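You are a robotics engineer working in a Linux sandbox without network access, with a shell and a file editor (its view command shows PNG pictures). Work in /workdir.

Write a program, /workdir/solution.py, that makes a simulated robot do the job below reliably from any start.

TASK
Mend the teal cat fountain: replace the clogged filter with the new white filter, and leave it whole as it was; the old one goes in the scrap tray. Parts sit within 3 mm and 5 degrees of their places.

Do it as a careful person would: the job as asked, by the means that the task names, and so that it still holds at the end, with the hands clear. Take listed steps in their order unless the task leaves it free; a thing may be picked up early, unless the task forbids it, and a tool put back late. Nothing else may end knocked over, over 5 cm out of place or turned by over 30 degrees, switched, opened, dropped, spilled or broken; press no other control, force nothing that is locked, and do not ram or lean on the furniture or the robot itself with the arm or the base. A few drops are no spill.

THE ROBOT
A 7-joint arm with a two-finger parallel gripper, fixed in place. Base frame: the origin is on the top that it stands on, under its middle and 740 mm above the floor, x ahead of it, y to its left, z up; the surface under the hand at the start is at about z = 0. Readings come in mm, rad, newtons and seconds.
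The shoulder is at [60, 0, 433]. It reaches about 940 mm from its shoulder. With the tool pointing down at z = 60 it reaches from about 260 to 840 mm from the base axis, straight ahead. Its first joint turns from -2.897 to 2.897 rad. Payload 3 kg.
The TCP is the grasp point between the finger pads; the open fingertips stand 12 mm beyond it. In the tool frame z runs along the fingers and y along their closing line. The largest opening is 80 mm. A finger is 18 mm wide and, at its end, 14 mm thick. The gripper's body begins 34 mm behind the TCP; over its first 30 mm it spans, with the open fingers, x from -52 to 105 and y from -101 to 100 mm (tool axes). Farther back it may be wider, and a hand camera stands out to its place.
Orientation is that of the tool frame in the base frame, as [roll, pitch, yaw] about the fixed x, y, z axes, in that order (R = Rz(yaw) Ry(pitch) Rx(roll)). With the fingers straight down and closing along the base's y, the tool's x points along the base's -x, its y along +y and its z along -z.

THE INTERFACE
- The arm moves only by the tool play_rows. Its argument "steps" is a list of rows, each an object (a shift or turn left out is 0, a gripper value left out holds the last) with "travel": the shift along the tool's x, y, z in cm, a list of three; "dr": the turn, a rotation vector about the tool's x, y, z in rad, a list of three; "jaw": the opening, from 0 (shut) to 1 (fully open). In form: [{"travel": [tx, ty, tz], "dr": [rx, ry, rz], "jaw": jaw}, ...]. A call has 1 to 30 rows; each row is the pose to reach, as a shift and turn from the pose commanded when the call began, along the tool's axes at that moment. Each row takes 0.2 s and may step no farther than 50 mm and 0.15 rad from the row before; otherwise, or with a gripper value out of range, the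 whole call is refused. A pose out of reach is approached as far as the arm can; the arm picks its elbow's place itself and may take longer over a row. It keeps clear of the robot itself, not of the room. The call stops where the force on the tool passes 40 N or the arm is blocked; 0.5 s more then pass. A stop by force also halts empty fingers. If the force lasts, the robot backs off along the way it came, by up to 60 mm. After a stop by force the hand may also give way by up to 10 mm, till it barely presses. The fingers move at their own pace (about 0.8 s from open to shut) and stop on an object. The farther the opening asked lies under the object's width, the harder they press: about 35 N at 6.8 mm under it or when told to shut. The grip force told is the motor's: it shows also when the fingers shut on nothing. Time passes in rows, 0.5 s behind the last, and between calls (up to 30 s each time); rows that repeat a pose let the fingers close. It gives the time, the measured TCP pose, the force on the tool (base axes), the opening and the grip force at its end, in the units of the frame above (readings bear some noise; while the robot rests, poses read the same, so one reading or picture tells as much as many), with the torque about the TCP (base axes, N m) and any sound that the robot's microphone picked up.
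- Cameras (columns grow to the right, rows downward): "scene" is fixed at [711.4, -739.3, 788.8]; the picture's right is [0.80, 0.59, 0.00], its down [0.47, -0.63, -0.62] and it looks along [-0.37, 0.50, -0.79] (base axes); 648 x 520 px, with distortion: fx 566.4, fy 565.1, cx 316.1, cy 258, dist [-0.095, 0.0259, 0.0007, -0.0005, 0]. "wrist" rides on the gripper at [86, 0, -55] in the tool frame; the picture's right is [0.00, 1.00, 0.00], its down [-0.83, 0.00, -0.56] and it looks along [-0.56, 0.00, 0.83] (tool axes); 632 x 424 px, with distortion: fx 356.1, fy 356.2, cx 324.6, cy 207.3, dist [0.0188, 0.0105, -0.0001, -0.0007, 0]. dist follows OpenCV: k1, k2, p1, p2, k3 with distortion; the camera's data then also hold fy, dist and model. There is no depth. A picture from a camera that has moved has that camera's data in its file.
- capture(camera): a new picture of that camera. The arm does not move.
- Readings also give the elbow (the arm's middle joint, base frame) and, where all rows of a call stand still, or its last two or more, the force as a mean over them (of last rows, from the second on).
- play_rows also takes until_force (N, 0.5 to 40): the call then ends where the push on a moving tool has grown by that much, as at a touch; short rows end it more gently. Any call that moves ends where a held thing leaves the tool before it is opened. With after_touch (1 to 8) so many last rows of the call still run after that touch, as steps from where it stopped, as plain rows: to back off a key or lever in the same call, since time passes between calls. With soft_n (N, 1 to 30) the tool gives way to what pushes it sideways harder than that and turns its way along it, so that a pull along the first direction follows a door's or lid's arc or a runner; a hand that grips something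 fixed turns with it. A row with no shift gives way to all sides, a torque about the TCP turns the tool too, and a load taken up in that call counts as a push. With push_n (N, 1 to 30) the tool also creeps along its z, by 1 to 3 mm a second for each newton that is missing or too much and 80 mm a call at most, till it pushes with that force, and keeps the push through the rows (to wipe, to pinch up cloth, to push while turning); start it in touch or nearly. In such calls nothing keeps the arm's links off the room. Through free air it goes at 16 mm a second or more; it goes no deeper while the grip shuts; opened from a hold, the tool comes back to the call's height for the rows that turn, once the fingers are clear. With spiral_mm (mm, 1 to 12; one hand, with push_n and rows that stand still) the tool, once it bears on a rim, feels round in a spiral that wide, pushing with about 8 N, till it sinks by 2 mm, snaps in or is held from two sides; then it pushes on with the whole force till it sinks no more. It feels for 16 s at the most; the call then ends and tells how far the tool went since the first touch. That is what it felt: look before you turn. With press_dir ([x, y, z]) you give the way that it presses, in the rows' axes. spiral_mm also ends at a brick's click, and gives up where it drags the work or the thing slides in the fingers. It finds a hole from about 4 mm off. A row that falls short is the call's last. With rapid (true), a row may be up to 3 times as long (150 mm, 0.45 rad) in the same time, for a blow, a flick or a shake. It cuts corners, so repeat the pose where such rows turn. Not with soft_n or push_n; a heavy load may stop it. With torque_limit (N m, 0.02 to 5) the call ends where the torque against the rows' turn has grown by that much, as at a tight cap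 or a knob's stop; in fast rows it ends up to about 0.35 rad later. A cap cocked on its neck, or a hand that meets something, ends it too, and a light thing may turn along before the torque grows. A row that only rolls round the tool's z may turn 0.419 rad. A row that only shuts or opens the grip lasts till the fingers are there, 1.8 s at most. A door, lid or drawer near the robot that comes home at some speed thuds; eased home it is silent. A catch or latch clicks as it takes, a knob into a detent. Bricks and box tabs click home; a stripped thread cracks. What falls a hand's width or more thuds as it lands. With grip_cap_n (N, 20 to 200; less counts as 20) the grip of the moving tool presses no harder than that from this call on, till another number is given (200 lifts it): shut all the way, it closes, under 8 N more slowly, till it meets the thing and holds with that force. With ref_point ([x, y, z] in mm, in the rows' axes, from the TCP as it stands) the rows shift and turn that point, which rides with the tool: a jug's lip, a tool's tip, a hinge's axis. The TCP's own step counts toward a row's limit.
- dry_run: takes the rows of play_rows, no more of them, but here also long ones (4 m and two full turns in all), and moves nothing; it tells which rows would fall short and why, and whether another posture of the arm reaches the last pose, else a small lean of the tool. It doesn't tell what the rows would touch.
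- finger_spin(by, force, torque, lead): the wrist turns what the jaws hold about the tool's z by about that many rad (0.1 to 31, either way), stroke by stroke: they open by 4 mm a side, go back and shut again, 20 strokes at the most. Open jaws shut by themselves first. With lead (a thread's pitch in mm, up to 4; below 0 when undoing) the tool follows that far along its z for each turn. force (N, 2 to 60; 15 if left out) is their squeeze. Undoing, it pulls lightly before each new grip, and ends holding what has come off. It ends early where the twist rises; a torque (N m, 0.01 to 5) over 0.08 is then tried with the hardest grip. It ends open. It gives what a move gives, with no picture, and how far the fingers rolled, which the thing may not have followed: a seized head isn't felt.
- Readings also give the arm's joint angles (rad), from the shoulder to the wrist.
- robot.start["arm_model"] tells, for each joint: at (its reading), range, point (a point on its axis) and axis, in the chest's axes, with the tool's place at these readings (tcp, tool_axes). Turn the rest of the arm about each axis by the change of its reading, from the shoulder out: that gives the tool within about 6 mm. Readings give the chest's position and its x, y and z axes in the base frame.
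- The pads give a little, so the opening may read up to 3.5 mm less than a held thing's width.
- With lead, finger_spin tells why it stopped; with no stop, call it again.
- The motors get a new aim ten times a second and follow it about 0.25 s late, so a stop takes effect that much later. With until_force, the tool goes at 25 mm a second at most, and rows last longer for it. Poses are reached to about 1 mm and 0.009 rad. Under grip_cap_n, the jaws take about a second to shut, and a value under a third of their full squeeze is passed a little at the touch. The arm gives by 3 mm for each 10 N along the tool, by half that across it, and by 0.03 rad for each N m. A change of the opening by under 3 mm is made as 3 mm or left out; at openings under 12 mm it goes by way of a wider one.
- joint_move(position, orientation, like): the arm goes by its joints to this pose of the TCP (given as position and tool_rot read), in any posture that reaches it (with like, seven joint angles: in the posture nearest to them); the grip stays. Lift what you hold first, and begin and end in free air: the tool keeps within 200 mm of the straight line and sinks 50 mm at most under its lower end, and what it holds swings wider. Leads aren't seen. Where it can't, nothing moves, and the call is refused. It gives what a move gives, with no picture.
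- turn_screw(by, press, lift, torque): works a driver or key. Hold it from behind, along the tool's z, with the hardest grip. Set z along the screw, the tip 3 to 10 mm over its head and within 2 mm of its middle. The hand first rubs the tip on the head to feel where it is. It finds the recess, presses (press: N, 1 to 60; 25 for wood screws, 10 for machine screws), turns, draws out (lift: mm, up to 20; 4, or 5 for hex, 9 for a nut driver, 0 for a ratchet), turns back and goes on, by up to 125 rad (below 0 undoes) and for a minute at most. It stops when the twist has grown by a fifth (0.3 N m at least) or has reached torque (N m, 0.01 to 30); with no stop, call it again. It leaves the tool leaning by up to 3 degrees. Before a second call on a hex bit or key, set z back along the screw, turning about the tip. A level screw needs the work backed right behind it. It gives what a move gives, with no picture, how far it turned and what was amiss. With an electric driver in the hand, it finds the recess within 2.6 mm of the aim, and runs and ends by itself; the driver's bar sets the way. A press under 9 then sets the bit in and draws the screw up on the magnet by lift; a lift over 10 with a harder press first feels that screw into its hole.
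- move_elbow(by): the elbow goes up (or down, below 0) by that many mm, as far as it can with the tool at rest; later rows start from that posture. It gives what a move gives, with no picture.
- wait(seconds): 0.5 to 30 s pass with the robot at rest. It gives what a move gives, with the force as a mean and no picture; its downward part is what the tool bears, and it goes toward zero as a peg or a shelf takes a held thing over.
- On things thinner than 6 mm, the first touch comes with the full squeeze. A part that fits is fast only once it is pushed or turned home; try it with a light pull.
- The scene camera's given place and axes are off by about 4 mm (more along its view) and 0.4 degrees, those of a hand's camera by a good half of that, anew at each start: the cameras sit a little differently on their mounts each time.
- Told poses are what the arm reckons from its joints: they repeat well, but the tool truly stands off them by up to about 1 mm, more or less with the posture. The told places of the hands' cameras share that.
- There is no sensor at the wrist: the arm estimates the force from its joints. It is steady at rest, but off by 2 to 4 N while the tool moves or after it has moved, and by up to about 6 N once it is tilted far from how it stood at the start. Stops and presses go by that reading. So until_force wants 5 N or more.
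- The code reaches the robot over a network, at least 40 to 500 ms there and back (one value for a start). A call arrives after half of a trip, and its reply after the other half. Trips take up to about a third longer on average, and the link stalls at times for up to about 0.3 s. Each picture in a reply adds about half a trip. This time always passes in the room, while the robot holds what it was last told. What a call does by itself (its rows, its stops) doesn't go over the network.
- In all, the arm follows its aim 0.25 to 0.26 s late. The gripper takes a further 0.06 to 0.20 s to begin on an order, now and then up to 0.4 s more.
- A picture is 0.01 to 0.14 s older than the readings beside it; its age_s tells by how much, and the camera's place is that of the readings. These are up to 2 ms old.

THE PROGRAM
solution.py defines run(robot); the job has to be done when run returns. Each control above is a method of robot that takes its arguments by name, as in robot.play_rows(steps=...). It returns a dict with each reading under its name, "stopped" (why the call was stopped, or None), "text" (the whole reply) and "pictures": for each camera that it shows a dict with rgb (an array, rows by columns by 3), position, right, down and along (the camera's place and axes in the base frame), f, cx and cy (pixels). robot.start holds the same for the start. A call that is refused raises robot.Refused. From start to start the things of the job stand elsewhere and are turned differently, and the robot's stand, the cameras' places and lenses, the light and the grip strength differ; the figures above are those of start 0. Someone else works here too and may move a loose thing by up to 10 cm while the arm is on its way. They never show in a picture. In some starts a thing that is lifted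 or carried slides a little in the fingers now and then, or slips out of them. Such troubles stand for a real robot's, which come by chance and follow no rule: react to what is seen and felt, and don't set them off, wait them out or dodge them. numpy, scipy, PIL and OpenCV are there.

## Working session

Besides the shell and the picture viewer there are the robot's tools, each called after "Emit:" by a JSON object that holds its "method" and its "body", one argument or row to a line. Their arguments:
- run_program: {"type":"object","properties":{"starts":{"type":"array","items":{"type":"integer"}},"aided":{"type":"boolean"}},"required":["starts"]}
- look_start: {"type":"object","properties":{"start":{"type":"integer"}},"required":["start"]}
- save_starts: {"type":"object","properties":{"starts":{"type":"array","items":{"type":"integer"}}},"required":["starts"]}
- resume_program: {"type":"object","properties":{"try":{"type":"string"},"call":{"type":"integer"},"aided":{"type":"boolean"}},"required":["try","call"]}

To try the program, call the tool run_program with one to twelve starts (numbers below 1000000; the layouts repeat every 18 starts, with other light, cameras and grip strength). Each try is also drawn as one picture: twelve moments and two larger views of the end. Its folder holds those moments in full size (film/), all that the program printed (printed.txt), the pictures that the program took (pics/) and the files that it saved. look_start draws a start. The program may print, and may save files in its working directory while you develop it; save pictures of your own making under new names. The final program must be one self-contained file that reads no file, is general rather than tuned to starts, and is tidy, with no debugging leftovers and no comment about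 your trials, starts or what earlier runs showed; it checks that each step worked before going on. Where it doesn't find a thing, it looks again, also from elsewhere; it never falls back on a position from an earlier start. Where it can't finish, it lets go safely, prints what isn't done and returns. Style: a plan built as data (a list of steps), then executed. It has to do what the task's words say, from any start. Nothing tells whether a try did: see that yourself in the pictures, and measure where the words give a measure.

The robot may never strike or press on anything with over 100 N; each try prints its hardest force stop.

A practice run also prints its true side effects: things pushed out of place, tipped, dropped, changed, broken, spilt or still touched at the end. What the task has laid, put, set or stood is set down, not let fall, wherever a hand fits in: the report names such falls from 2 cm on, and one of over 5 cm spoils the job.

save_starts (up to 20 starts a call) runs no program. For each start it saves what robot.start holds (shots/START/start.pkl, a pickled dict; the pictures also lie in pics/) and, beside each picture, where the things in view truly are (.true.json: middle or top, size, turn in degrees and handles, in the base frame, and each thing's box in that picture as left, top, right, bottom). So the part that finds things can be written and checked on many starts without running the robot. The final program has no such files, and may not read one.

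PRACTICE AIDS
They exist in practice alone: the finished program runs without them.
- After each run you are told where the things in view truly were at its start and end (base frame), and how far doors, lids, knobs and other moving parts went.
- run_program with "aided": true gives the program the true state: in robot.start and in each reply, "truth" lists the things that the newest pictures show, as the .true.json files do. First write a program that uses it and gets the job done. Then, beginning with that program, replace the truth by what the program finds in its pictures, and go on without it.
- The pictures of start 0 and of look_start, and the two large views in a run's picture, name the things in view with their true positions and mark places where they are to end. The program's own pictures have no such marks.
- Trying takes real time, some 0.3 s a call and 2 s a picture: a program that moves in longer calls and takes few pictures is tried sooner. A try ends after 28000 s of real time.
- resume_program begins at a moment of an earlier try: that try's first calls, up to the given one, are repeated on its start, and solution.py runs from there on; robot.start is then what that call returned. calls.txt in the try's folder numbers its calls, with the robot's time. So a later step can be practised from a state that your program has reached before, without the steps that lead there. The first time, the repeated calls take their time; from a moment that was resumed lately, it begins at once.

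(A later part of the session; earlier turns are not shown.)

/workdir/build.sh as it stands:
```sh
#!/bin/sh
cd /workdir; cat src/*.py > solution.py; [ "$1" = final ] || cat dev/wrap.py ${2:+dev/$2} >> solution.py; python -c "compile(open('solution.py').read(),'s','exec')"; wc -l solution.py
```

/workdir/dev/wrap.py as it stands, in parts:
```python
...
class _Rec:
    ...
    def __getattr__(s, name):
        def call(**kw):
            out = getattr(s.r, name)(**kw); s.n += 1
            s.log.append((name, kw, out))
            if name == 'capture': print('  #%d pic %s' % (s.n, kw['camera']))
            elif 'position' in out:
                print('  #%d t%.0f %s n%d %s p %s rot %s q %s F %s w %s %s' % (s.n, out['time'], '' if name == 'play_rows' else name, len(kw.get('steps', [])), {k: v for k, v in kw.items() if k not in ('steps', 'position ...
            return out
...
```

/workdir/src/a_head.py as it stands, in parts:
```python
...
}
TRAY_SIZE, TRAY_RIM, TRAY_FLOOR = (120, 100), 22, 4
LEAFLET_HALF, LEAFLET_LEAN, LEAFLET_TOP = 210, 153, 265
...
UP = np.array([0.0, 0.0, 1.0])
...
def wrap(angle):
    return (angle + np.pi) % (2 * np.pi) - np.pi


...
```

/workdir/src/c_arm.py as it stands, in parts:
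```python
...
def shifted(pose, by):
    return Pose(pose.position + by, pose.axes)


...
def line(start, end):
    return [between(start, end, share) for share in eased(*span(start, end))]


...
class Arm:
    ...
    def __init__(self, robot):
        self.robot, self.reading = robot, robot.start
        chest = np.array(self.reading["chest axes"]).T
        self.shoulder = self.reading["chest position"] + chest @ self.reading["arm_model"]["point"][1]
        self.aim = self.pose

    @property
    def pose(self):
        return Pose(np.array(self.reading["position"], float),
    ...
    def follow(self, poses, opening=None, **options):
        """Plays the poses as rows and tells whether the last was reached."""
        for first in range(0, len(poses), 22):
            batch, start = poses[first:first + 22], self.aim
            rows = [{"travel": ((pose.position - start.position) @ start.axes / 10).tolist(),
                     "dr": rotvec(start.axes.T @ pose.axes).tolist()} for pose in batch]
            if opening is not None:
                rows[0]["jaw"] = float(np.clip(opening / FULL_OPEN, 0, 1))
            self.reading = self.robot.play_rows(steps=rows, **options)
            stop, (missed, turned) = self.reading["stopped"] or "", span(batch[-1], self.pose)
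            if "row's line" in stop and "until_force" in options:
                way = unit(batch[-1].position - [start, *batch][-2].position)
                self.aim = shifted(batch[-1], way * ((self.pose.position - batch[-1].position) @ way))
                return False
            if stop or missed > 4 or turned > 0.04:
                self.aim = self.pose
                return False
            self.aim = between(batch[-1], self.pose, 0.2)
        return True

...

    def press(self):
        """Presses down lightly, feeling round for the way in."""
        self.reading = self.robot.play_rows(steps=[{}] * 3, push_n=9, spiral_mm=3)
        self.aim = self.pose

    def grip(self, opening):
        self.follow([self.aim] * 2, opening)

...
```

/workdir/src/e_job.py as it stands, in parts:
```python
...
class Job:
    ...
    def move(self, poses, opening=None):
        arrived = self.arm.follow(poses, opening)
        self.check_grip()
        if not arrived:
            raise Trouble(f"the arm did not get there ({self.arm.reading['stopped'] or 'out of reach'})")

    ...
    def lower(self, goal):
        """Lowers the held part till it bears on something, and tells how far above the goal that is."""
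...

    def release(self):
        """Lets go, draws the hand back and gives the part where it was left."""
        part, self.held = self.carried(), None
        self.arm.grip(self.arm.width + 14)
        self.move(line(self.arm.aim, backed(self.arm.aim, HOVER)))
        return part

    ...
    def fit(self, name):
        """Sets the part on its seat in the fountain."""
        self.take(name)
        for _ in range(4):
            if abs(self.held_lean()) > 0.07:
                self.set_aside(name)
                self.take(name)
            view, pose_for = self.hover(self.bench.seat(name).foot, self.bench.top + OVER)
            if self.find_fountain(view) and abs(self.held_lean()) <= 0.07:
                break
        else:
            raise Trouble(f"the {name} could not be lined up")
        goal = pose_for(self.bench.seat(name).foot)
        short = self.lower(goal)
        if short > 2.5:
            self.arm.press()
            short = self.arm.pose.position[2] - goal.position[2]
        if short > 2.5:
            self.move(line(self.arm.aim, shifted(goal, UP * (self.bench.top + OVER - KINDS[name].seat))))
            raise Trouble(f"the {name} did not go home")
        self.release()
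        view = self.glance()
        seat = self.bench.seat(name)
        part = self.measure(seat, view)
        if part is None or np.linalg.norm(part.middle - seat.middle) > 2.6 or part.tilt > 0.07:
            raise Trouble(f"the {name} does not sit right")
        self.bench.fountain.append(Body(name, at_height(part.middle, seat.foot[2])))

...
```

```bash
cd /workdir && sed -e 's/{"joints allow[^]]*\]//' -e "s/, 'stopped in row.*//" runs/010_start5/printed.txt | cut -c1-210
```

```text
    find_leaflet [413.  284.    0.1] 0.9s
  #1 t2  n2  p [476.3, 92.0, 320.4] rot [-3.14, 0.0, -3.14] q [ 0.2 -0.2  0.   2.6  0.   0.7  0.2] F [-1.6  0.2 -1.9] w 80.1  }
    search r800 basin [402.3 132.2   0. ] tilt 0.0 col 0.77 [0.58, 0.23, 0.23] 1.0s
  #2 t6  n11  p [402.3, 132.1, 185.0] rot [-3.14, 0.0, -3.14] q [ 0.2  0.1  0.1  2.8 -0.   0.3  0.4] F [-1.   0.4 -0.7] w 80.1  }
  #3 pic wrist
    search r20 basin [418.1 130.7   0.3] tilt 0.0 col 0.30 [0.21, 0.21, 0.14] 0.3s
    search r130 basin [423.2 129.2   0.6] tilt 0.0 col 0.26 [0.74, 0.15, 0.14] 1.4s
  #4 t8  n2  p [423.5, 128.8, 185.3] rot [-3.14, 0.0, -3.14] q [ 0.2  0.1  0.1  2.8 -0.   0.3  0.4] F [-2.4  0.7 -1.9] w 80.1  }
  #5 pic wrist
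    search r20 basin [423.6 129.2   0.9] tilt 0.0 col 0.18 [0.77, 0.77, 0.49] 0.3s
  #6 t11  n8  p [423.4, 128.8, 185.2] rot [-3.14, 0.0, 2.58] q [ 0.3  0.1  0.1  2.8 -0.   0.3  0.9] F [-1.2  0.4 -1. ] w 80.1  }
  #7 pic wrist
  #8 t16  n22  p [423.8, 129.1, 184.4] rot [3.14, 0.0, -1.9] q [ 0.   0.1  0.3  2.8 -0.1  0.3 -0.8] F [-2.5 -0.7 -2. ] w 80.1  }
  #9 pic wrist
    calibrate [-0.  -0.9  0.5] [-0.4 -0.7 -0.5] 0.5s
    find_tray [763.2 120.9   0.5] 0.5s
    search r600 white filter [615.5  79.2  -0. ] tilt 0.0 col 1.00 [0.7, 0.54, 0.42, 0.38, 0.28] 0.5s
  #10 t21  n14  p [423.0, 129.0, 160.8] rot [-3.14, 0.0, -2.8] q [ 0.2  0.2  0.1  2.8 -0.1  0.2  0.1] F [-0.5  1.   1. ] w 54.9  }
  #11 pic wrist
    search r20 basin [423.  129.    0.1] tilt 0.0 col 0.21 [0.74, 0.73, 0.7] 0.4s
    search r6 spout [422.8 129.   96.7] tilt 1.0 col 1.00 [0.71, 0.71] 0.0s
  #12 t25  n11 {'until_force': 6.0} p [423.6, 129.2, 110.7] rot [3.14, 0.0, -2.8] q [ 0.3  0.4  0.   2.7 -0.2  0.1  0.1] F [-1.1  1.2  1.7] w 54.9  }
  #13 t26  n2  p [423.6, 129.1, 110.8] rot [3.14, 0.0, -2.8] q [ 0.3  0.4  0.   2.7 -0.2  0.1  0.1] F [-0.4  1.   1.1] w 30.9  }
  #14 t27  n3  p [423.6, 129.0, 147.6] rot [3.14, 0.0, -2.8] q [ 0.2  0.2  0.1  2.7 -0.1  0.2  0.1] F [-1.7 -0.1 -1.7] w 30.9  , 'heard': 'pop'}
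    free_spot [474.1 -90.1   0. ] 0.5s
  #15 t31  n15  p [473.9, -90.1, 38.7] rot [3.14, 0.02, -2.8] q [-0.3  0.7  0.   2.5 -0.1 -0.  -0.5] F [-1.3  2.9  0.2] w 30.9  }
  #16 pic wrist
    measure_held HELD spout [ 1.  -0.1 13.6] lean 1.0 agree 0.66 0.0s
  #17 t34  n8 {'until_force': 6} p [475.1, -89.7, 14.2] rot [3.14, 0.02, -2.8] q [-0.2  0.7  0.   2.5 -0.1 -0.1 -0.5] F [-0.8 -0.2  0.7] w 30.9 stopped in row 8: touch 
    lower short 0.5 0.0s
  #18 t35  n2  p [475.1, -89.7, 14.2] rot [3.14, 0.02, -2.8] q [-0.2  0.7  0.   2.5 -0.1 -0.1 -0.5] F [-0.9 -0.2  0.6] w 45.0  }
  #19 t36  n3  p [474.3, -90.0, 64.4] rot [3.14, 0.02, -2.8] q [-0.3  0.6  0.   2.5 -0.1  0.  -0.5] F [-2.1 -0.1 -2.6] w 45.0  }
  #20 pic wrist
    search r20 spout [474.8 -89.8   0.1] tilt 0.0 col 1.00 [0.84, 0.84, 0.84, 0.84, 0.84] 0.2s
  #21 t40  n14  p [423.0, 128.8, 140.4] rot [-3.14, -0.0, -2.8] q [ 0.2  0.3  0.1  2.7 -0.1  0.1  0.1] F [-0.1  0.  -1.3] w 57.0  }
  #22 pic wrist
    search r20 basin [423.2 128.7   0. ] tilt 0.0 col 0.21 [0.72, 0.72, 0.34] 0.3s
    search r6 dish [423.2 128.7  74.9] tilt 0.1 col 1.00 [0.75, 0.47] 0.1s
  #23 t43  n11 {'until_force': 6.0} p [423.7, 128.6, 90.8] rot [-3.14, -0.0, -2.8] q [ 0.3  0.5  0.   2.7 -0.2  0.   0.1] F [-0.8  0.8 -0.9] w 57.0  }
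  #24 t44  n2  p [423.6, 128.6, 90.7] rot [3.14, 0.0, -2.8] q [ 0.3  0.5  0.   2.7 -0.2  0.   0.1] F [-1.4  0.3  0.3] w 33.3  }
  #25 t46  n4  p [422.9, 128.5, 149.0] rot [3.14, 0.0, -2.8] q [ 0.2  0.2  0.1  2.7 -0.1  0.2  0.1] F [-0.7  1.4 -2.2] w 33.3  }
    free_spot [636.1 -90.1   0. ] 0.0s
  #26 t50  n19  p [636.7, -89.3, 41.0] rot [-3.14, 0.0, -2.8] q [-0.2  0.8  0.   2.  -0.1  0.3 -0.4] F [-1.7  0.1 -0.6] w 33.3  }
  #27 pic wrist
    measure_held HELD dish [ 0.  -0.  16.1] lean 0.1 agree 0.79 0.0s
  #28 t52  n7 {'until_force': 6} p [637.4, -89.7, 16.0] rot [-3.14, 0.0, -2.8] q [-0.2  0.9  0.   1.9 -0.1  0.3 -0.4] F [-1.5 -0.2 -0.5] w 33.3 stopped in row 7: touch 
    lower short -0.3 0.0s
  #29 t54  n2  p [636.6, -89.7, 15.9] rot [-3.14, 0.0, -2.8] q [-0.2  0.9  0.   1.9 -0.1  0.3 -0.4] F [-1.8 -0.3  0.1] w 47.1  }
  #30 t55  n3  p [636.2, -89.5, 66.0] rot [-3.14, 0.0, -2.8] q [-0.2  0.8  0.1  2.  -0.1  0.4 -0.4] F [-1.7  1.2 -2.7] w 47.1  }
  #31 pic wrist
    search r20 dish [636.3 -89.6   0.3] tilt 0.0 col 1.00 [0.79, 0.79, 0.79, 0.79, 0.43] 0.2s
  #32 t60  n18  p [422.8, 128.4, 139.3] rot [3.14, 0.0, -2.8] q [ 0.2  0.3  0.1  2.7 -0.1  0.1  0.1] F [-0.1  1.4  0.6] w 37.2  }
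  #33 pic wrist
    search r20 basin [423.  128.8   0. ] tilt 0.0 col 0.79 [0.64, 0.64, 0.64] 0.3s
    search r6 riser pipe [423.2 128.8  46.7] tilt 0.1 col 1.00 [0.67, 0.67] 0.0s
  #34 t63  n11 {'until_force': 6.0} p [423.0, 128.5, 88.7] rot [3.14, 0.0, -2.8] q [ 0.3  0.5  0.   2.7 -0.2  0.   0.1] F [-2.2  0.5  0.2] w 37.2  }
  #35 t64  n2  p [422.8, 128.8, 88.8] rot [3.14, 0.0, -2.8] q [ 0.3  0.5  0.   2.7 -0.2  0.   0.1] F [-2.7  2.   0. ] w 13.2  }
  #36 t66  n3  p [422.9, 128.3, 129.7] rot [3.14, 0.0, -2.8] q [ 0.2  0.3  0.1  2.7 -0.1  0.1  0.1] F [-2.6  0.7 -1.8] w 13.2  , 'heard': 'pop'}
    free_spot [ 384.1 -180.1    0. ] 0.0s
  #37 t70  n17  p [383.5, -180.4, 67.7] rot [-3.14, 0.0, -2.8] q [-0.5  0.5 -0.   2.7 -0.2 -0.1 -0.6] F [-1.3 -0.4 -0.5] w 13.2  }
  #38 pic wrist
    measure_held HELD riser pipe [-0.6 -0.1 42.1] lean 0.3 agree 0.59 0.0s
  #39 t72  n8 {'until_force': 6} p [383.4, -181.1, 42.3] rot [3.14, 0.0, -2.8] q [-0.5  0.6 -0.   2.6 -0.2 -0.1 -0.6] F [-1.1  0.   0.3] w 13.2 stopped in row 8: touch 
    lower short 0.2 0.0s
  #40 t73  n2  p [383.3, -181.0, 42.3] rot [3.14, 0.0, -2.8] q [-0.5  0.6 -0.   2.6 -0.2 -0.1 -0.6] F [-1.2  0.   0.2] w 27.0  }
  #41 t74  n3  p [382.9, -180.3, 92.0] rot [3.14, 0.0, -2.8] q [-0.6  0.4 -0.   2.7 -0.3 -0.  -0.7] F [-2.6 -0.5 -1. ] w 27.0  }
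  #42 pic wrist
    search r20 riser pipe [ 384.  -180.7   -0. ] tilt 0.0 col 1.00 [0.65, 0.65, 0.65, 0.65, 0.3] 0.2s
  #43 t78  n15  p [422.5, 129.4, 85.2] rot [-3.14, -0.0, -2.8] q [ 0.4  0.5 -0.   2.7  0.  -0.  -0. ] F [-3.2  1.3 -1.3] w 80.1  }
  #44 pic wrist
    search r20 basin [423.1 129.1   0.1] tilt 0.0 col 0.80 [0.62, 0.62, 0.6] 0.4s
    search r6 pump cover [423.  129.1   7.2] tilt 0.2 col 0.76 [0.73, 0.73] 0.0s
  #45 t82  n11 {'until_force': 6.0} p [423.0, 128.7, 36.2] rot [-3.14, -0.0, -2.8] q [ 0.4  0.7 -0.   2.6  0.  -0.1 -0. ] F [-0.1  0.4 -1.8] w 80.1  }
  #46 t84  n2  p [423.0, 128.6, 36.1] rot [3.14, 0.0, -2.8] q [ 0.3  0.7  0.   2.6  0.  -0.1 -0. ] F [-0.5  0.2 -1.2] w 55.8  }
  #47 t85  n4  p [422.6, 129.0, 116.3] rot [3.14, 0.0, -2.8] q [ 0.4  0.4 -0.   2.7  0.   0.1 -0. ] F [-1.9  1.6 -1.1] w 55.8  , 'heard': 'pop'}
    free_spot [ 510.1 -198.1    0. ] 0.1s
  #48 t90  n22  p [510.6, -198.1, 116.3] rot [-3.14, 0.01, -0.97] q [-0.9  0.5  0.4  2.3 -0.6  0.3 -2.2] F [-2.3  1.6  1.6] w 55.8  }
  #49 t92  n4  p [510.8, -198.1, 53.4] rot [3.14, 0.01, -0.96] q [-0.8  0.7  0.2  2.3 -0.7  0.2 -2.1] F [-1.3  0.5 -1. ] w 55.8  }
  #50 pic wrist
    measure_held HELD pump cover [-1.1  0.5 28.8] lean 0.1 agree 0.80 0.0s
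  #51 t94  n8 {'until_force': 6} p [511.5, -198.2, 29.2] rot [-3.14, 0.01, -0.96] q [-0.7  0.8  0.2  2.2 -0.7  0.2 -2.1] F [-1.8  2.4  0.8] w 55.8 stopped in row 8: touch 
    lower short 0.4 0.0s
  #52 t95  n2  p [511.5, -199.4, 29.2] rot [3.14, 0.01, -0.96] q [-0.7  0.8  0.2  2.2 -0.7  0.2 -2.1] F [-2.1  1.9  0.3] w 69.9  }
  #53 t97  n3  p [511.4, -198.7, 79.1] rot [-3.14, 0.0, -0.97] q [-0.8  0.6  0.3  2.3 -0.6  0.3 -2.1] F [-1.3 -0.1 -0.8] w 69.9  }
  #54 pic wrist
    search r20 pump cover [ 510.5 -198.4    0.3] tilt 0.0 col 1.00 [0.69, 0.69, 0.69, 0.69, 0.69] 0.2s
  #55 t102  n22  p [424.7, 127.3, 100.6] rot [-3.14, 0.0, -2.79] q [ 0.3  0.4 -0.   2.7  0.   0.  -0. ] F [-0.6 -0.2 -0.8] w 69.9  }
  #56 t103  n4  p [422.8, 129.0, 85.6] rot [-3.14, 0.0, -2.8] q [ 0.3  0.5  0.   2.7  0.  -0.  -0. ] F [-1.8  1.2 -0.9] w 69.9  }
  #57 pic wrist
    search r20 basin [423.1 128.6  -0. ] tilt 0.0 col 0.84 [0.58, 0.58, 0.57] 0.3s
    search r6 clogged filter [422.8 128.6   7.2] tilt 0.4 col 0.72 [0.66, 0.65] 0.0s
  #58 t107  n11 {'until_force': 6.0} p [423.2, 128.6, 36.1] rot [-3.14, 0.0, -2.8] q [ 0.3  0.7  0.   2.6  0.  -0.1 -0. ] F [-0.6  2.8 -0.3] w 69.9  }
  #59 t108  n2  p [423.0, 128.4, 35.8] rot [-3.14, 0.0, -2.8] q [ 0.3  0.7  0.   2.6  0.  -0.1 -0. ] F [-0.7  3.4 -0.5] w 45.6  }
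  #60 t110  n4  p [423.0, 129.1, 116.4] rot [-3.14, 0.0, -2.8] q [ 0.4  0.4 -0.   2.7  0.   0.1 -0. ] F [-2.8  0.9 -1.1] w 45.6  }
  #61 t114  n16  p [762.4, 120.1, 98.0] rot [-3.14, 0.0, 2.7] q [ 0.3  1.  -0.2  1.4  0.2  0.7  0.5] F [-1.6  1.  -0.5] w 45.6  }
  #62 pic wrist
    measure_held HELD clogged filter [ 0.3 -0.2 28.7] lean 0.2 agree 0.54 0.0s
    find_tray [774.2 119.9   0.5] 0.0s
  #63 t118  n18 {'until_force': 6} p [774.2, 119.4, 33.2] rot [-3.14, 0.0, 2.7] q [ 0.3  1.2 -0.2  1.3  0.2  0.7  0.5] F [-1.7  0.4 -0.2] w 45.6 stopped in row 18: touch 
    lower short 0.5 0.0s
  #64 t119  n2  p [774.2, 119.4, 33.1] rot [-3.14, 0.0, 2.7] q [ 0.3  1.2 -0.2  1.3  0.2  0.7  0.5] F [-1.8  0.6 -0.7] w 59.7  }
  #65 t120  n3  p [774.6, 120.3, 83.3] rot [-3.14, 0.0, 2.7] q [ 0.3  1.1 -0.2  1.3  0.2  0.7  0.5] F [-2.4  0.5  0.1] w 59.7  }
  #66 pic wrist
    search r25 clogged filter [774.2 119.1   4.8] tilt 0.7 col 0.97 [0.63, 0.62] 0.2s
  #67 t126  n22  p [657.6, 88.8, 83.8] rot [-3.14, 0.0, -1.45] q [-0.1  0.8  0.2  1.9 -0.4  0.5 -1.3] F [0.  2.1 0.5] w 69.6  }
  #68 t129  n14  p [615.1, 79.3, 77.8] rot [3.14, 0.0, -0.7] q [-0.3  0.8  0.3  2.1 -0.6  0.4 -1.9] F [-0.8  0.   0.1] w 69.6  }
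  #69 pic wrist
    search r20 white filter [631.2  77.5   0.9] tilt 0.0 col 1.00 [0.6, 0.6, 0.6, 0.46, 0.35] 0.2s
  #70 t133  n14 {'until_force': 6.0} p [630.9, 77.5, 27.6] rot [3.14, 0.0, -0.7] q [-0.2  0.9  0.3  1.9 -0.6  0.4 -1.9] F [-2.1  0.7  0.7] w 69.6  }
  #71 t135  n2  p [630.9, 77.4, 27.6] rot [3.14, 0.0, -0.7] q [-0.2  0.9  0.3  1.9 -0.6  0.4 -1.9] F [-1.8  0.8  0.9] w 45.0  }
  #72 t136  n3  p [631.3, 77.5, 58.0] rot [3.14, 0.0, -0.7] q [-0.2  0.8  0.3  2.  -0.6  0.4 -1.9] F [-1.5  2.6 -2.3] w 45.0  }
  #73 t141  n22  p [456.1, 126.0, 115.3] rot [3.14, 0.0, -2.47] q [ 0.2  0.4  0.1  2.6 -0.1  0.1 -0.3] F [-1.2  1.2  0.2] w 45.0  }
  #74 t143  n7  p [423.7, 129.0, 115.2] rot [3.14, 0.0, -2.8] q [ 0.3  0.4  0.   2.7 -0.   0.1  0. ] F [-0.8  0.  -2.2] w 45.0  }
  #75 pic wrist
    measure_held HELD white filter [ 1.2 -0.3 27.4] lean 0.2 agree 0.43 0.6s
    search r20 basin [423.2 128.7  -0. ] tilt 0.0 col 0.83 [0.61, 0.61, 0.57] 0.2s
  #76 t148  n19 {'until_force': 6} p [423.8, 129.6, 34.8] rot [3.14, 0.01, -2.8] q [ 0.3  0.7 -0.   2.6 -0.  -0.1  0. ] F [-1.   0.9 -1. ] w 45.0 stopped in row 19: touch 
    lower short 0.4 0.0s
  #77 t150  n2  p [423.7, 129.7, 34.7] rot [3.14, 0.01, -2.8] q [ 0.3  0.7 -0.   2.6 -0.  -0.1  0. ] F [-1.   0.8 -1. ] w 59.1  }
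  #78 t151  n3  p [424.1, 129.2, 85.0] rot [3.14, 0.01, -2.8] q [ 0.3  0.5  0.   2.7 -0.  -0.   0. ] F [-1.7  0.  -1.2] w 59.1  }
  #79 pic wrist
    search r6 white filter [422.7 129.1   8.1] tilt 0.3 col 0.85 [0.62, 0.61] 0.1s
  #80 t157  n22  p [510.2, -195.4, 99.5] rot [3.14, 0.0, -0.98] q [-0.9  0.6  0.4  2.3 -0.7  0.3 -2.1] F [-2.2  0.5 -0.6] w 80.1  }
  #81 t158  n4  p [510.2, -199.0, 79.0] rot [-3.14, -0.0, -0.97] q [-0.8  0.7  0.3  2.3 -0.7  0.3 -2.1] F [-1.7  0.  -1.4] w 80.1  }
  #82 pic wrist
    search r20 pump cover [ 510.5 -198.7    0.1] tilt 0.0 col 1.00 [0.68, 0.68, 0.68, 0.68, 0.68] 0.2s
  #83 t161  n11 {'until_force': 6.0} p [510.2, -198.6, 29.1] rot [-3.14, -0.0, -0.97] q [-0.7  0.8  0.2  2.2 -0.8  0.2 -2. ] F [-2.5  0.4  0. ] w 80.1  }
  #84 t162  n2  p [510.6, -198.5, 29.5] rot [3.14, 0.0, -0.97] q [-0.8  0.8  0.2  2.2 -0.8  0.2 -2. ] F [-2.3  0.  -1.2] w 55.8  }
  #85 t164  n3  p [510.5, -198.1, 59.2] rot [3.14, 0.0, -0.97] q [-0.8  0.7  0.3  2.3 -0.7  0.3 -2. ] F [-1.4 -0.9 -1.5] w 55.8  }
  #86 t169  n22  p [422.4, 128.7, 117.2] rot [3.14, 0.0, -2.53] q [ 0.2  0.4  0.1  2.7 -0.3  0.1 -0.1] F [-0.4  0.7 -1. ] w 55.8  }
  #87 t170  n1  p [422.5, 128.8, 117.0] rot [-3.14, 0.0, -2.54] q [ 0.2  0.4  0.1  2.7 -0.3  0.1 -0.1] F [-0.5  1.  -1.2] w 55.8  }
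  #88 pic wrist
    measure_held HELD pump cover [ 0.2 -0.1 29.4] lean 0.0 agree 0.71 0.0s
    search r20 basin [423.3 128.8   0. ] tilt 0.0 col 0.81 [0.55, 0.53, 0.52] 0.3s
  #89 t174  n19 {'until_force': 6} p [423.0, 128.9, 36.2] rot [-3.14, 0.0, -2.54] q [ 0.3  0.7 -0.1  2.6 -0.3 -0.1 -0. ] F [-4.   0.5 -0.6] w 55.8 stopped in row 19: touch , 'heard': 'snap'
    lower short -0.2 0.0s
  #90 t176  n2  p [423.1, 129.0, 37.3] rot [-3.14, 0.0, -2.54] q [ 0.3  0.7 -0.   2.6 -0.3 -0.1 -0. ] F [-2.7  0.2  0.4] w 69.9  }
  #91 t177  n3  p [422.8, 129.1, 87.3] rot [-3.14, 0.0, -2.54] q [ 0.3  0.5 -0.   2.7 -0.3  0.  -0. ] F [-2.9  2.  -0.4] w 69.9  }
  #92 pic wrist
    search r6 pump cover [422.4 128.6   7.2] tilt 0.2 col 0.82 [0.72, 0.72] 0.1s
  #93 t181  n15  p [383.9, -180.7, 93.1] rot [-3.14, -0.0, -2.8] q [-0.6  0.4 -0.   2.7 -0.4 -0.  -0.5] F [-1.7  1.8  0.4] w 37.8  }
  #94 pic wrist
    search r20 riser pipe [ 383.8 -181.     0.1] tilt 0.0 col 1.00 [0.68, 0.68, 0.68, 0.68, 0.34] 0.2s
  #95 t184  n11 {'until_force': 6.0} p [384.2, -181.8, 42.8] rot [-3.14, -0.0, -2.8] q [-0.5  0.6 -0.1  2.6 -0.4 -0.1 -0.5] F [-2.4  2.2 -0.3] w 37.8  }
  #96 t185  n2  p [384.2, -181.7, 43.0] rot [-3.14, -0.0, -2.8] q [-0.5  0.6 -0.1  2.6 -0.4 -0.1 -0.5] F [-2.5  2.2  0.1] w 13.2  }
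  #97 t186  n3  p [383.9, -181.2, 72.7] rot [-3.14, -0.0, -2.8] q [-0.5  0.5 -0.1  2.7 -0.4 -0.1 -0.5] F [-2.1 -0.2 -1.6] w 13.2  }
  #98 t190  n17  p [423.6, 129.3, 131.1] rot [-3.14, -0.0, -2.8] q [ 0.1  0.3  0.1  2.7 -0.3  0.1  0.2] F [-1.7  0.  -0.6] w 13.2  }
  #99 pic wrist
    measure_held HELD riser pipe [-0.2 -0.2 42.8] lean -0.1 agree 0.52 0.0s
    search r20 basin [422.5 128.7  -0.1] tilt 0.0 col 0.76 [0.57, 0.57, 0.44] 0.3s
  #100 t194  n11 {'until_force': 6} p [422.3, 128.4, 89.3] rot [-3.14, -0.0, -2.81] q [ 0.2  0.5  0.   2.7 -0.4  0.   0.3] F [-4.7 -0.3 -2.8] w 13.2 stopped in row 11: touch , 'heard': 'snap'
    lower short -0.4 0.0s
  #101 t195  n2  p [423.2, 128.7, 90.6] rot [-3.14, -0.0, -2.81] q [ 0.2  0.5  0.   2.7 -0.4  0.   0.3] F [-3.   0.2  0.7] w 27.0  }
  #102 t196  n3  p [423.1, 128.5, 140.0] rot [-3.14, -0.0, -2.81] q [ 0.1  0.3  0.2  2.7 -0.3  0.2  0.2] F [-2.5  1.5 -0.7] w 27.0  }
  #103 pic wrist
    search r6 riser pipe [422.2 128.4  47.2] tilt 0.0 col 1.00 [0.66, 0.66] 0.1s
  #104 t201  n18  p [636.5, -89.4, 66.8] rot [-3.14, -0.0, -2.8] q [-0.3  0.8  0.1  2.  -0.2  0.4 -0.3] F [-1.4  0.9  1. ] w 57.0  }
  #105 pic wrist
    search r20 dish [636.3 -89.5   0.4] tilt 0.0 col 1.00 [0.79, 0.79, 0.79, 0.75, 0.43] 0.2s
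  #106 t204  n11 {'until_force': 6.0} p [636.6, -89.4, 16.8] rot [-3.14, -0.0, -2.8] q [-0.3  0.9  0.1  1.9 -0.2  0.3 -0.3] F [-1.8 -0.7 -0.4] w 57.0  }
  #107 t205  n2  p [636.6, -89.4, 16.9] rot [-3.14, 0.0, -2.8] q [-0.3  0.9  0.1  1.9 -0.2  0.3 -0.3] F [-1.8 -0.8 -0.3] w 33.3  }
  #108 t206  n3  p [636.5, -89.3, 46.2] rot [-3.14, -0.0, -2.8] q [-0.3  0.8  0.1  2.  -0.2  0.4 -0.3] F [-1.2  1.2 -3.7] w 33.3  }
  #109 t211  n19  p [422.3, 127.6, 151.3] rot [3.14, -0.0, -2.8] q [ 0.1  0.2  0.2  2.7 -0.2  0.2  0.2] F [-0.9 -0.4 -0.4] w 33.0  }
  #110 pic wrist
    measure_held HELD dish [ 0.2 -0.1 16.6] lean 0.0 agree 0.77 0.0s
    search r20 basin [422.2 128.4  -0. ] tilt 0.0 col 0.34 [0.6, 0.58, 0.21] 0.2s
  #111 t215  n15 {'until_force': 6} p [422.5, 128.3, 91.4] rot [-3.14, 0.0, -2.8] q [ 0.3  0.5 -0.   2.7 -0.3  0.   0.3] F [-2.3  1.8 -1.4] w 33.0 stopped in row 15: touch 
    lower short -0.1 0.0s
  #112 t216  n2  p [422.5, 128.3, 91.3] rot [-3.14, 0.0, -2.8] q [ 0.3  0.5 -0.   2.7 -0.3  0.   0.3] F [-2.2  1.7 -1.2] w 47.1  }
  #113 t218  n3  p [421.7, 127.8, 141.2] rot [3.14, 0.0, -2.8] q [ 0.1  0.3  0.2  2.7 -0.3  0.1  0.2] F [-1.6  1.1 -1.4] w 47.1  }
  #114 pic wrist
    search r6 dish [421.9 128.   74.8] tilt 0.0 col 1.00 [0.77, 0.49] 0.1s
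  #115 t221  n14  p [474.5, -89.9, 63.8] rot [3.14, 0.0, -2.8] q [-0.3  0.6  0.   2.5 -0.3  0.  -0.3] F [-1.7  1.6 -0.8] w 55.2  }
  #116 pic wrist
    search r20 spout [474.8 -89.8   0.2] tilt 0.0 col 1.00 [0.84, 0.84, 0.84, 0.84, 0.84] 0.2s
  #117 t224  n11 {'until_force': 6.0} p [475.1, -90.0, 13.2] rot [3.14, 0.0, -2.8] q [-0.3  0.8 -0.   2.4 -0.3 -0.1 -0.3] F [-1.9 -0.2 -0.2] w 55.2  }
  #118 t226  n2  p [475.1, -90.0, 13.3] rot [3.14, 0.0, -2.8] q [-0.3  0.8 -0.   2.4 -0.3 -0.1 -0.3] F [-1.9 -0.2 -0.3] w 30.9  }
  #119 t227  n3  p [475.1, -89.7, 43.6] rot [3.14, 0.0, -2.8] q [-0.3  0.7  0.   2.5 -0.3 -0.  -0.3] F [-1.4  1.  -1.5] w 30.9  }
  #120 t230  n15  p [422.0, 128.4, 146.9] rot [3.14, 0.0, -2.8] q [ 0.1  0.2  0.2  2.7 -0.3  0.2  0.2] F [-1.  -0.6  0. ] w 30.9  }
  #121 pic wrist
    measure_held HELD spout [ 0.7 -0.  13.1] lean 0.4 agree 0.63 0.0s
    search r20 basin [422.1 128.4   0.2] tilt 0.0 col 0.21 [0.72, 0.7, 0.34] 0.4s
  #122 t234  n10 {'until_force': 6} p [422.3, 128.3, 110.1] rot [3.14, 0.0, -2.8] q [ 0.2  0.4  0.1  2.7 -0.3  0.1  0.3] F [-3.4  0.2 -0.8] w 30.9 stopped in row 10: touch , 'heard': 'snap'
    lower short 0.1 0.0s
  #123 t235  n2  p [422.4, 128.6, 111.3] rot [-3.14, 0.01, -2.8] q [ 0.2  0.4  0.   2.7 -0.3  0.1  0.3] F [-2.5  1.4 -0.8] w 45.0  }
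  #124 t236  n3  p [422.4, 128.2, 160.7] rot [-3.14, 0.01, -2.8] q [ 0.1  0.2  0.2  2.8 -0.2  0.2  0.2] F [ 0.5  0.1 -0.5] w 45.0  }
  #125 pic wrist
    search r6 spout [422.1 128.6  96.3] tilt 0.8 col 1.00 [0.75, 0.74] 0.1s
  #126 t238  n7  p [422.5, 128.2, 260.6] rot [3.14, 0.0, -2.8] q [ 0.  -0.2  0.3  2.8  0.1  0.5 -0.1] F [-1.9  0.6 -1.9] w 80.1  }
```

View /workdir/runs/010_start5/film.png

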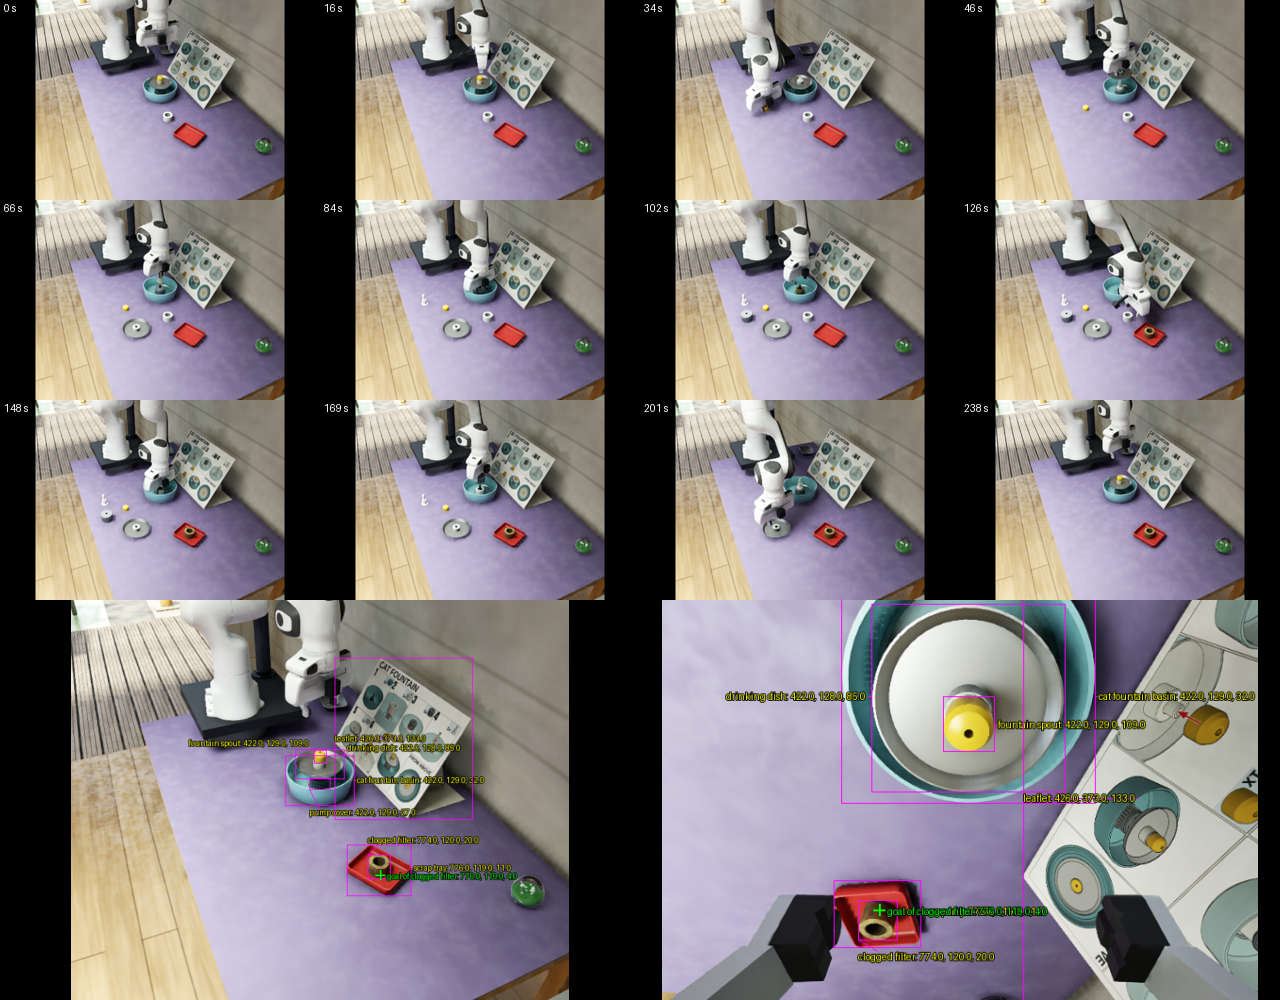

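```bash
cd /workdir && python - <<'E'
import pickle
s=open('src/a_head.py').read()
s=s.replace('TRAY_SIZE, TRAY_RIM','SNAPS = ("pump cover", "riser pipe", "spout")\nTRAY_SIZE, TRAY_RIM',1)
open('src/a_head.py','w').write(s)
s=open('src/c_arm.py').read()
s=s.replace('''        self.aim = self.pose

    @property
    def pose''','''        self.aim, self.heard = self.pose, ""

    def play(self, rows, **options):
        self.reading = self.robot.play_rows(steps=rows, **options)
        self.heard += str(self.reading.get("heard", ""))

    @property
    def pose''')
s=s.replace("self.reading = self.robot.play_rows(steps=rows, **options)\n            stop","self.play(rows, **options)\n            stop")
a=s.index("    def press("); b=s.index("    def grip(")
s=s[:a]+'''    def press(self, force, **options):
        """Pushes along the fingers with this force."""
        self.play([{}] * 6, push_n=force, **options)
        self.aim = self.pose

'''+s[b:]
open('src/c_arm.py','w').write(s)
s=open('src/e_job.py').read()
a=s.index("        short = self.lower(goal)\n        if short > 2.5:"); b=s.index("            self.move(line(self.arm.aim, shifted(goal, UP * (self.bench.top")
s=s[:a]+'''        if not self.push_home(goal):
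'''+s[b:]
s=s.replace('''    def release(self):''','''    def push_home(self, goal):
        """Lowers the held part to the goal, pushing where it needs that, and tells whether it went home."""
        def home():
            snapped = "snap" in self.arm.heard or self.held.name not in SNAPS
            return snapped and self.arm.pose.position[2] - goal.position[2] < 2.5

        self.arm.heard = ""
        if self.lower(goal) > 3.5:
            self.arm.press(10, spiral_mm=3)
        for force in (16, 26):
            if not home() and self.arm.pose.position[2] - goal.position[2] < 4:
                self.arm.press(force)
        return home()

    def release(self):''')
open('src/e_job.py','w').write(s)
s=open('dev/wrap.py').read()
s=s.replace("if k not in s.start and k not in ('truth',) and 'mean' not in k}","if k not in s.start and k not in ('truth',) and 'mean' not in k and 'joints allow' not in k and 'stopped in' not in k}")
open('dev/wrap.py','w').write(s)
E
./build.sh; ls -la runs/010_start5/
```

```text
1172 solution.py
total 1436
drwxr-xr-x  4 agent agent    4096 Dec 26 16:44 .
drwxr-xr-x 10 agent agent    4096 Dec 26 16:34 ..
-rw-r--r--  1 agent agent    2537 Jan  1  1970 calls.txt
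drwxr-xr-x  2 agent agent    4096 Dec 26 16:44 film
-rw-r--r--  1 agent agent 1357882 Jan  1  1970 film.png
drwxr-xr-x  2 agent agent    4096 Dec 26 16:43 pics
-rw-r--r--  1 agent agent   24767 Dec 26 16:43 printed.txt
-rw-r--r--  1 agent agent   55084 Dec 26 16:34 solution.py
```

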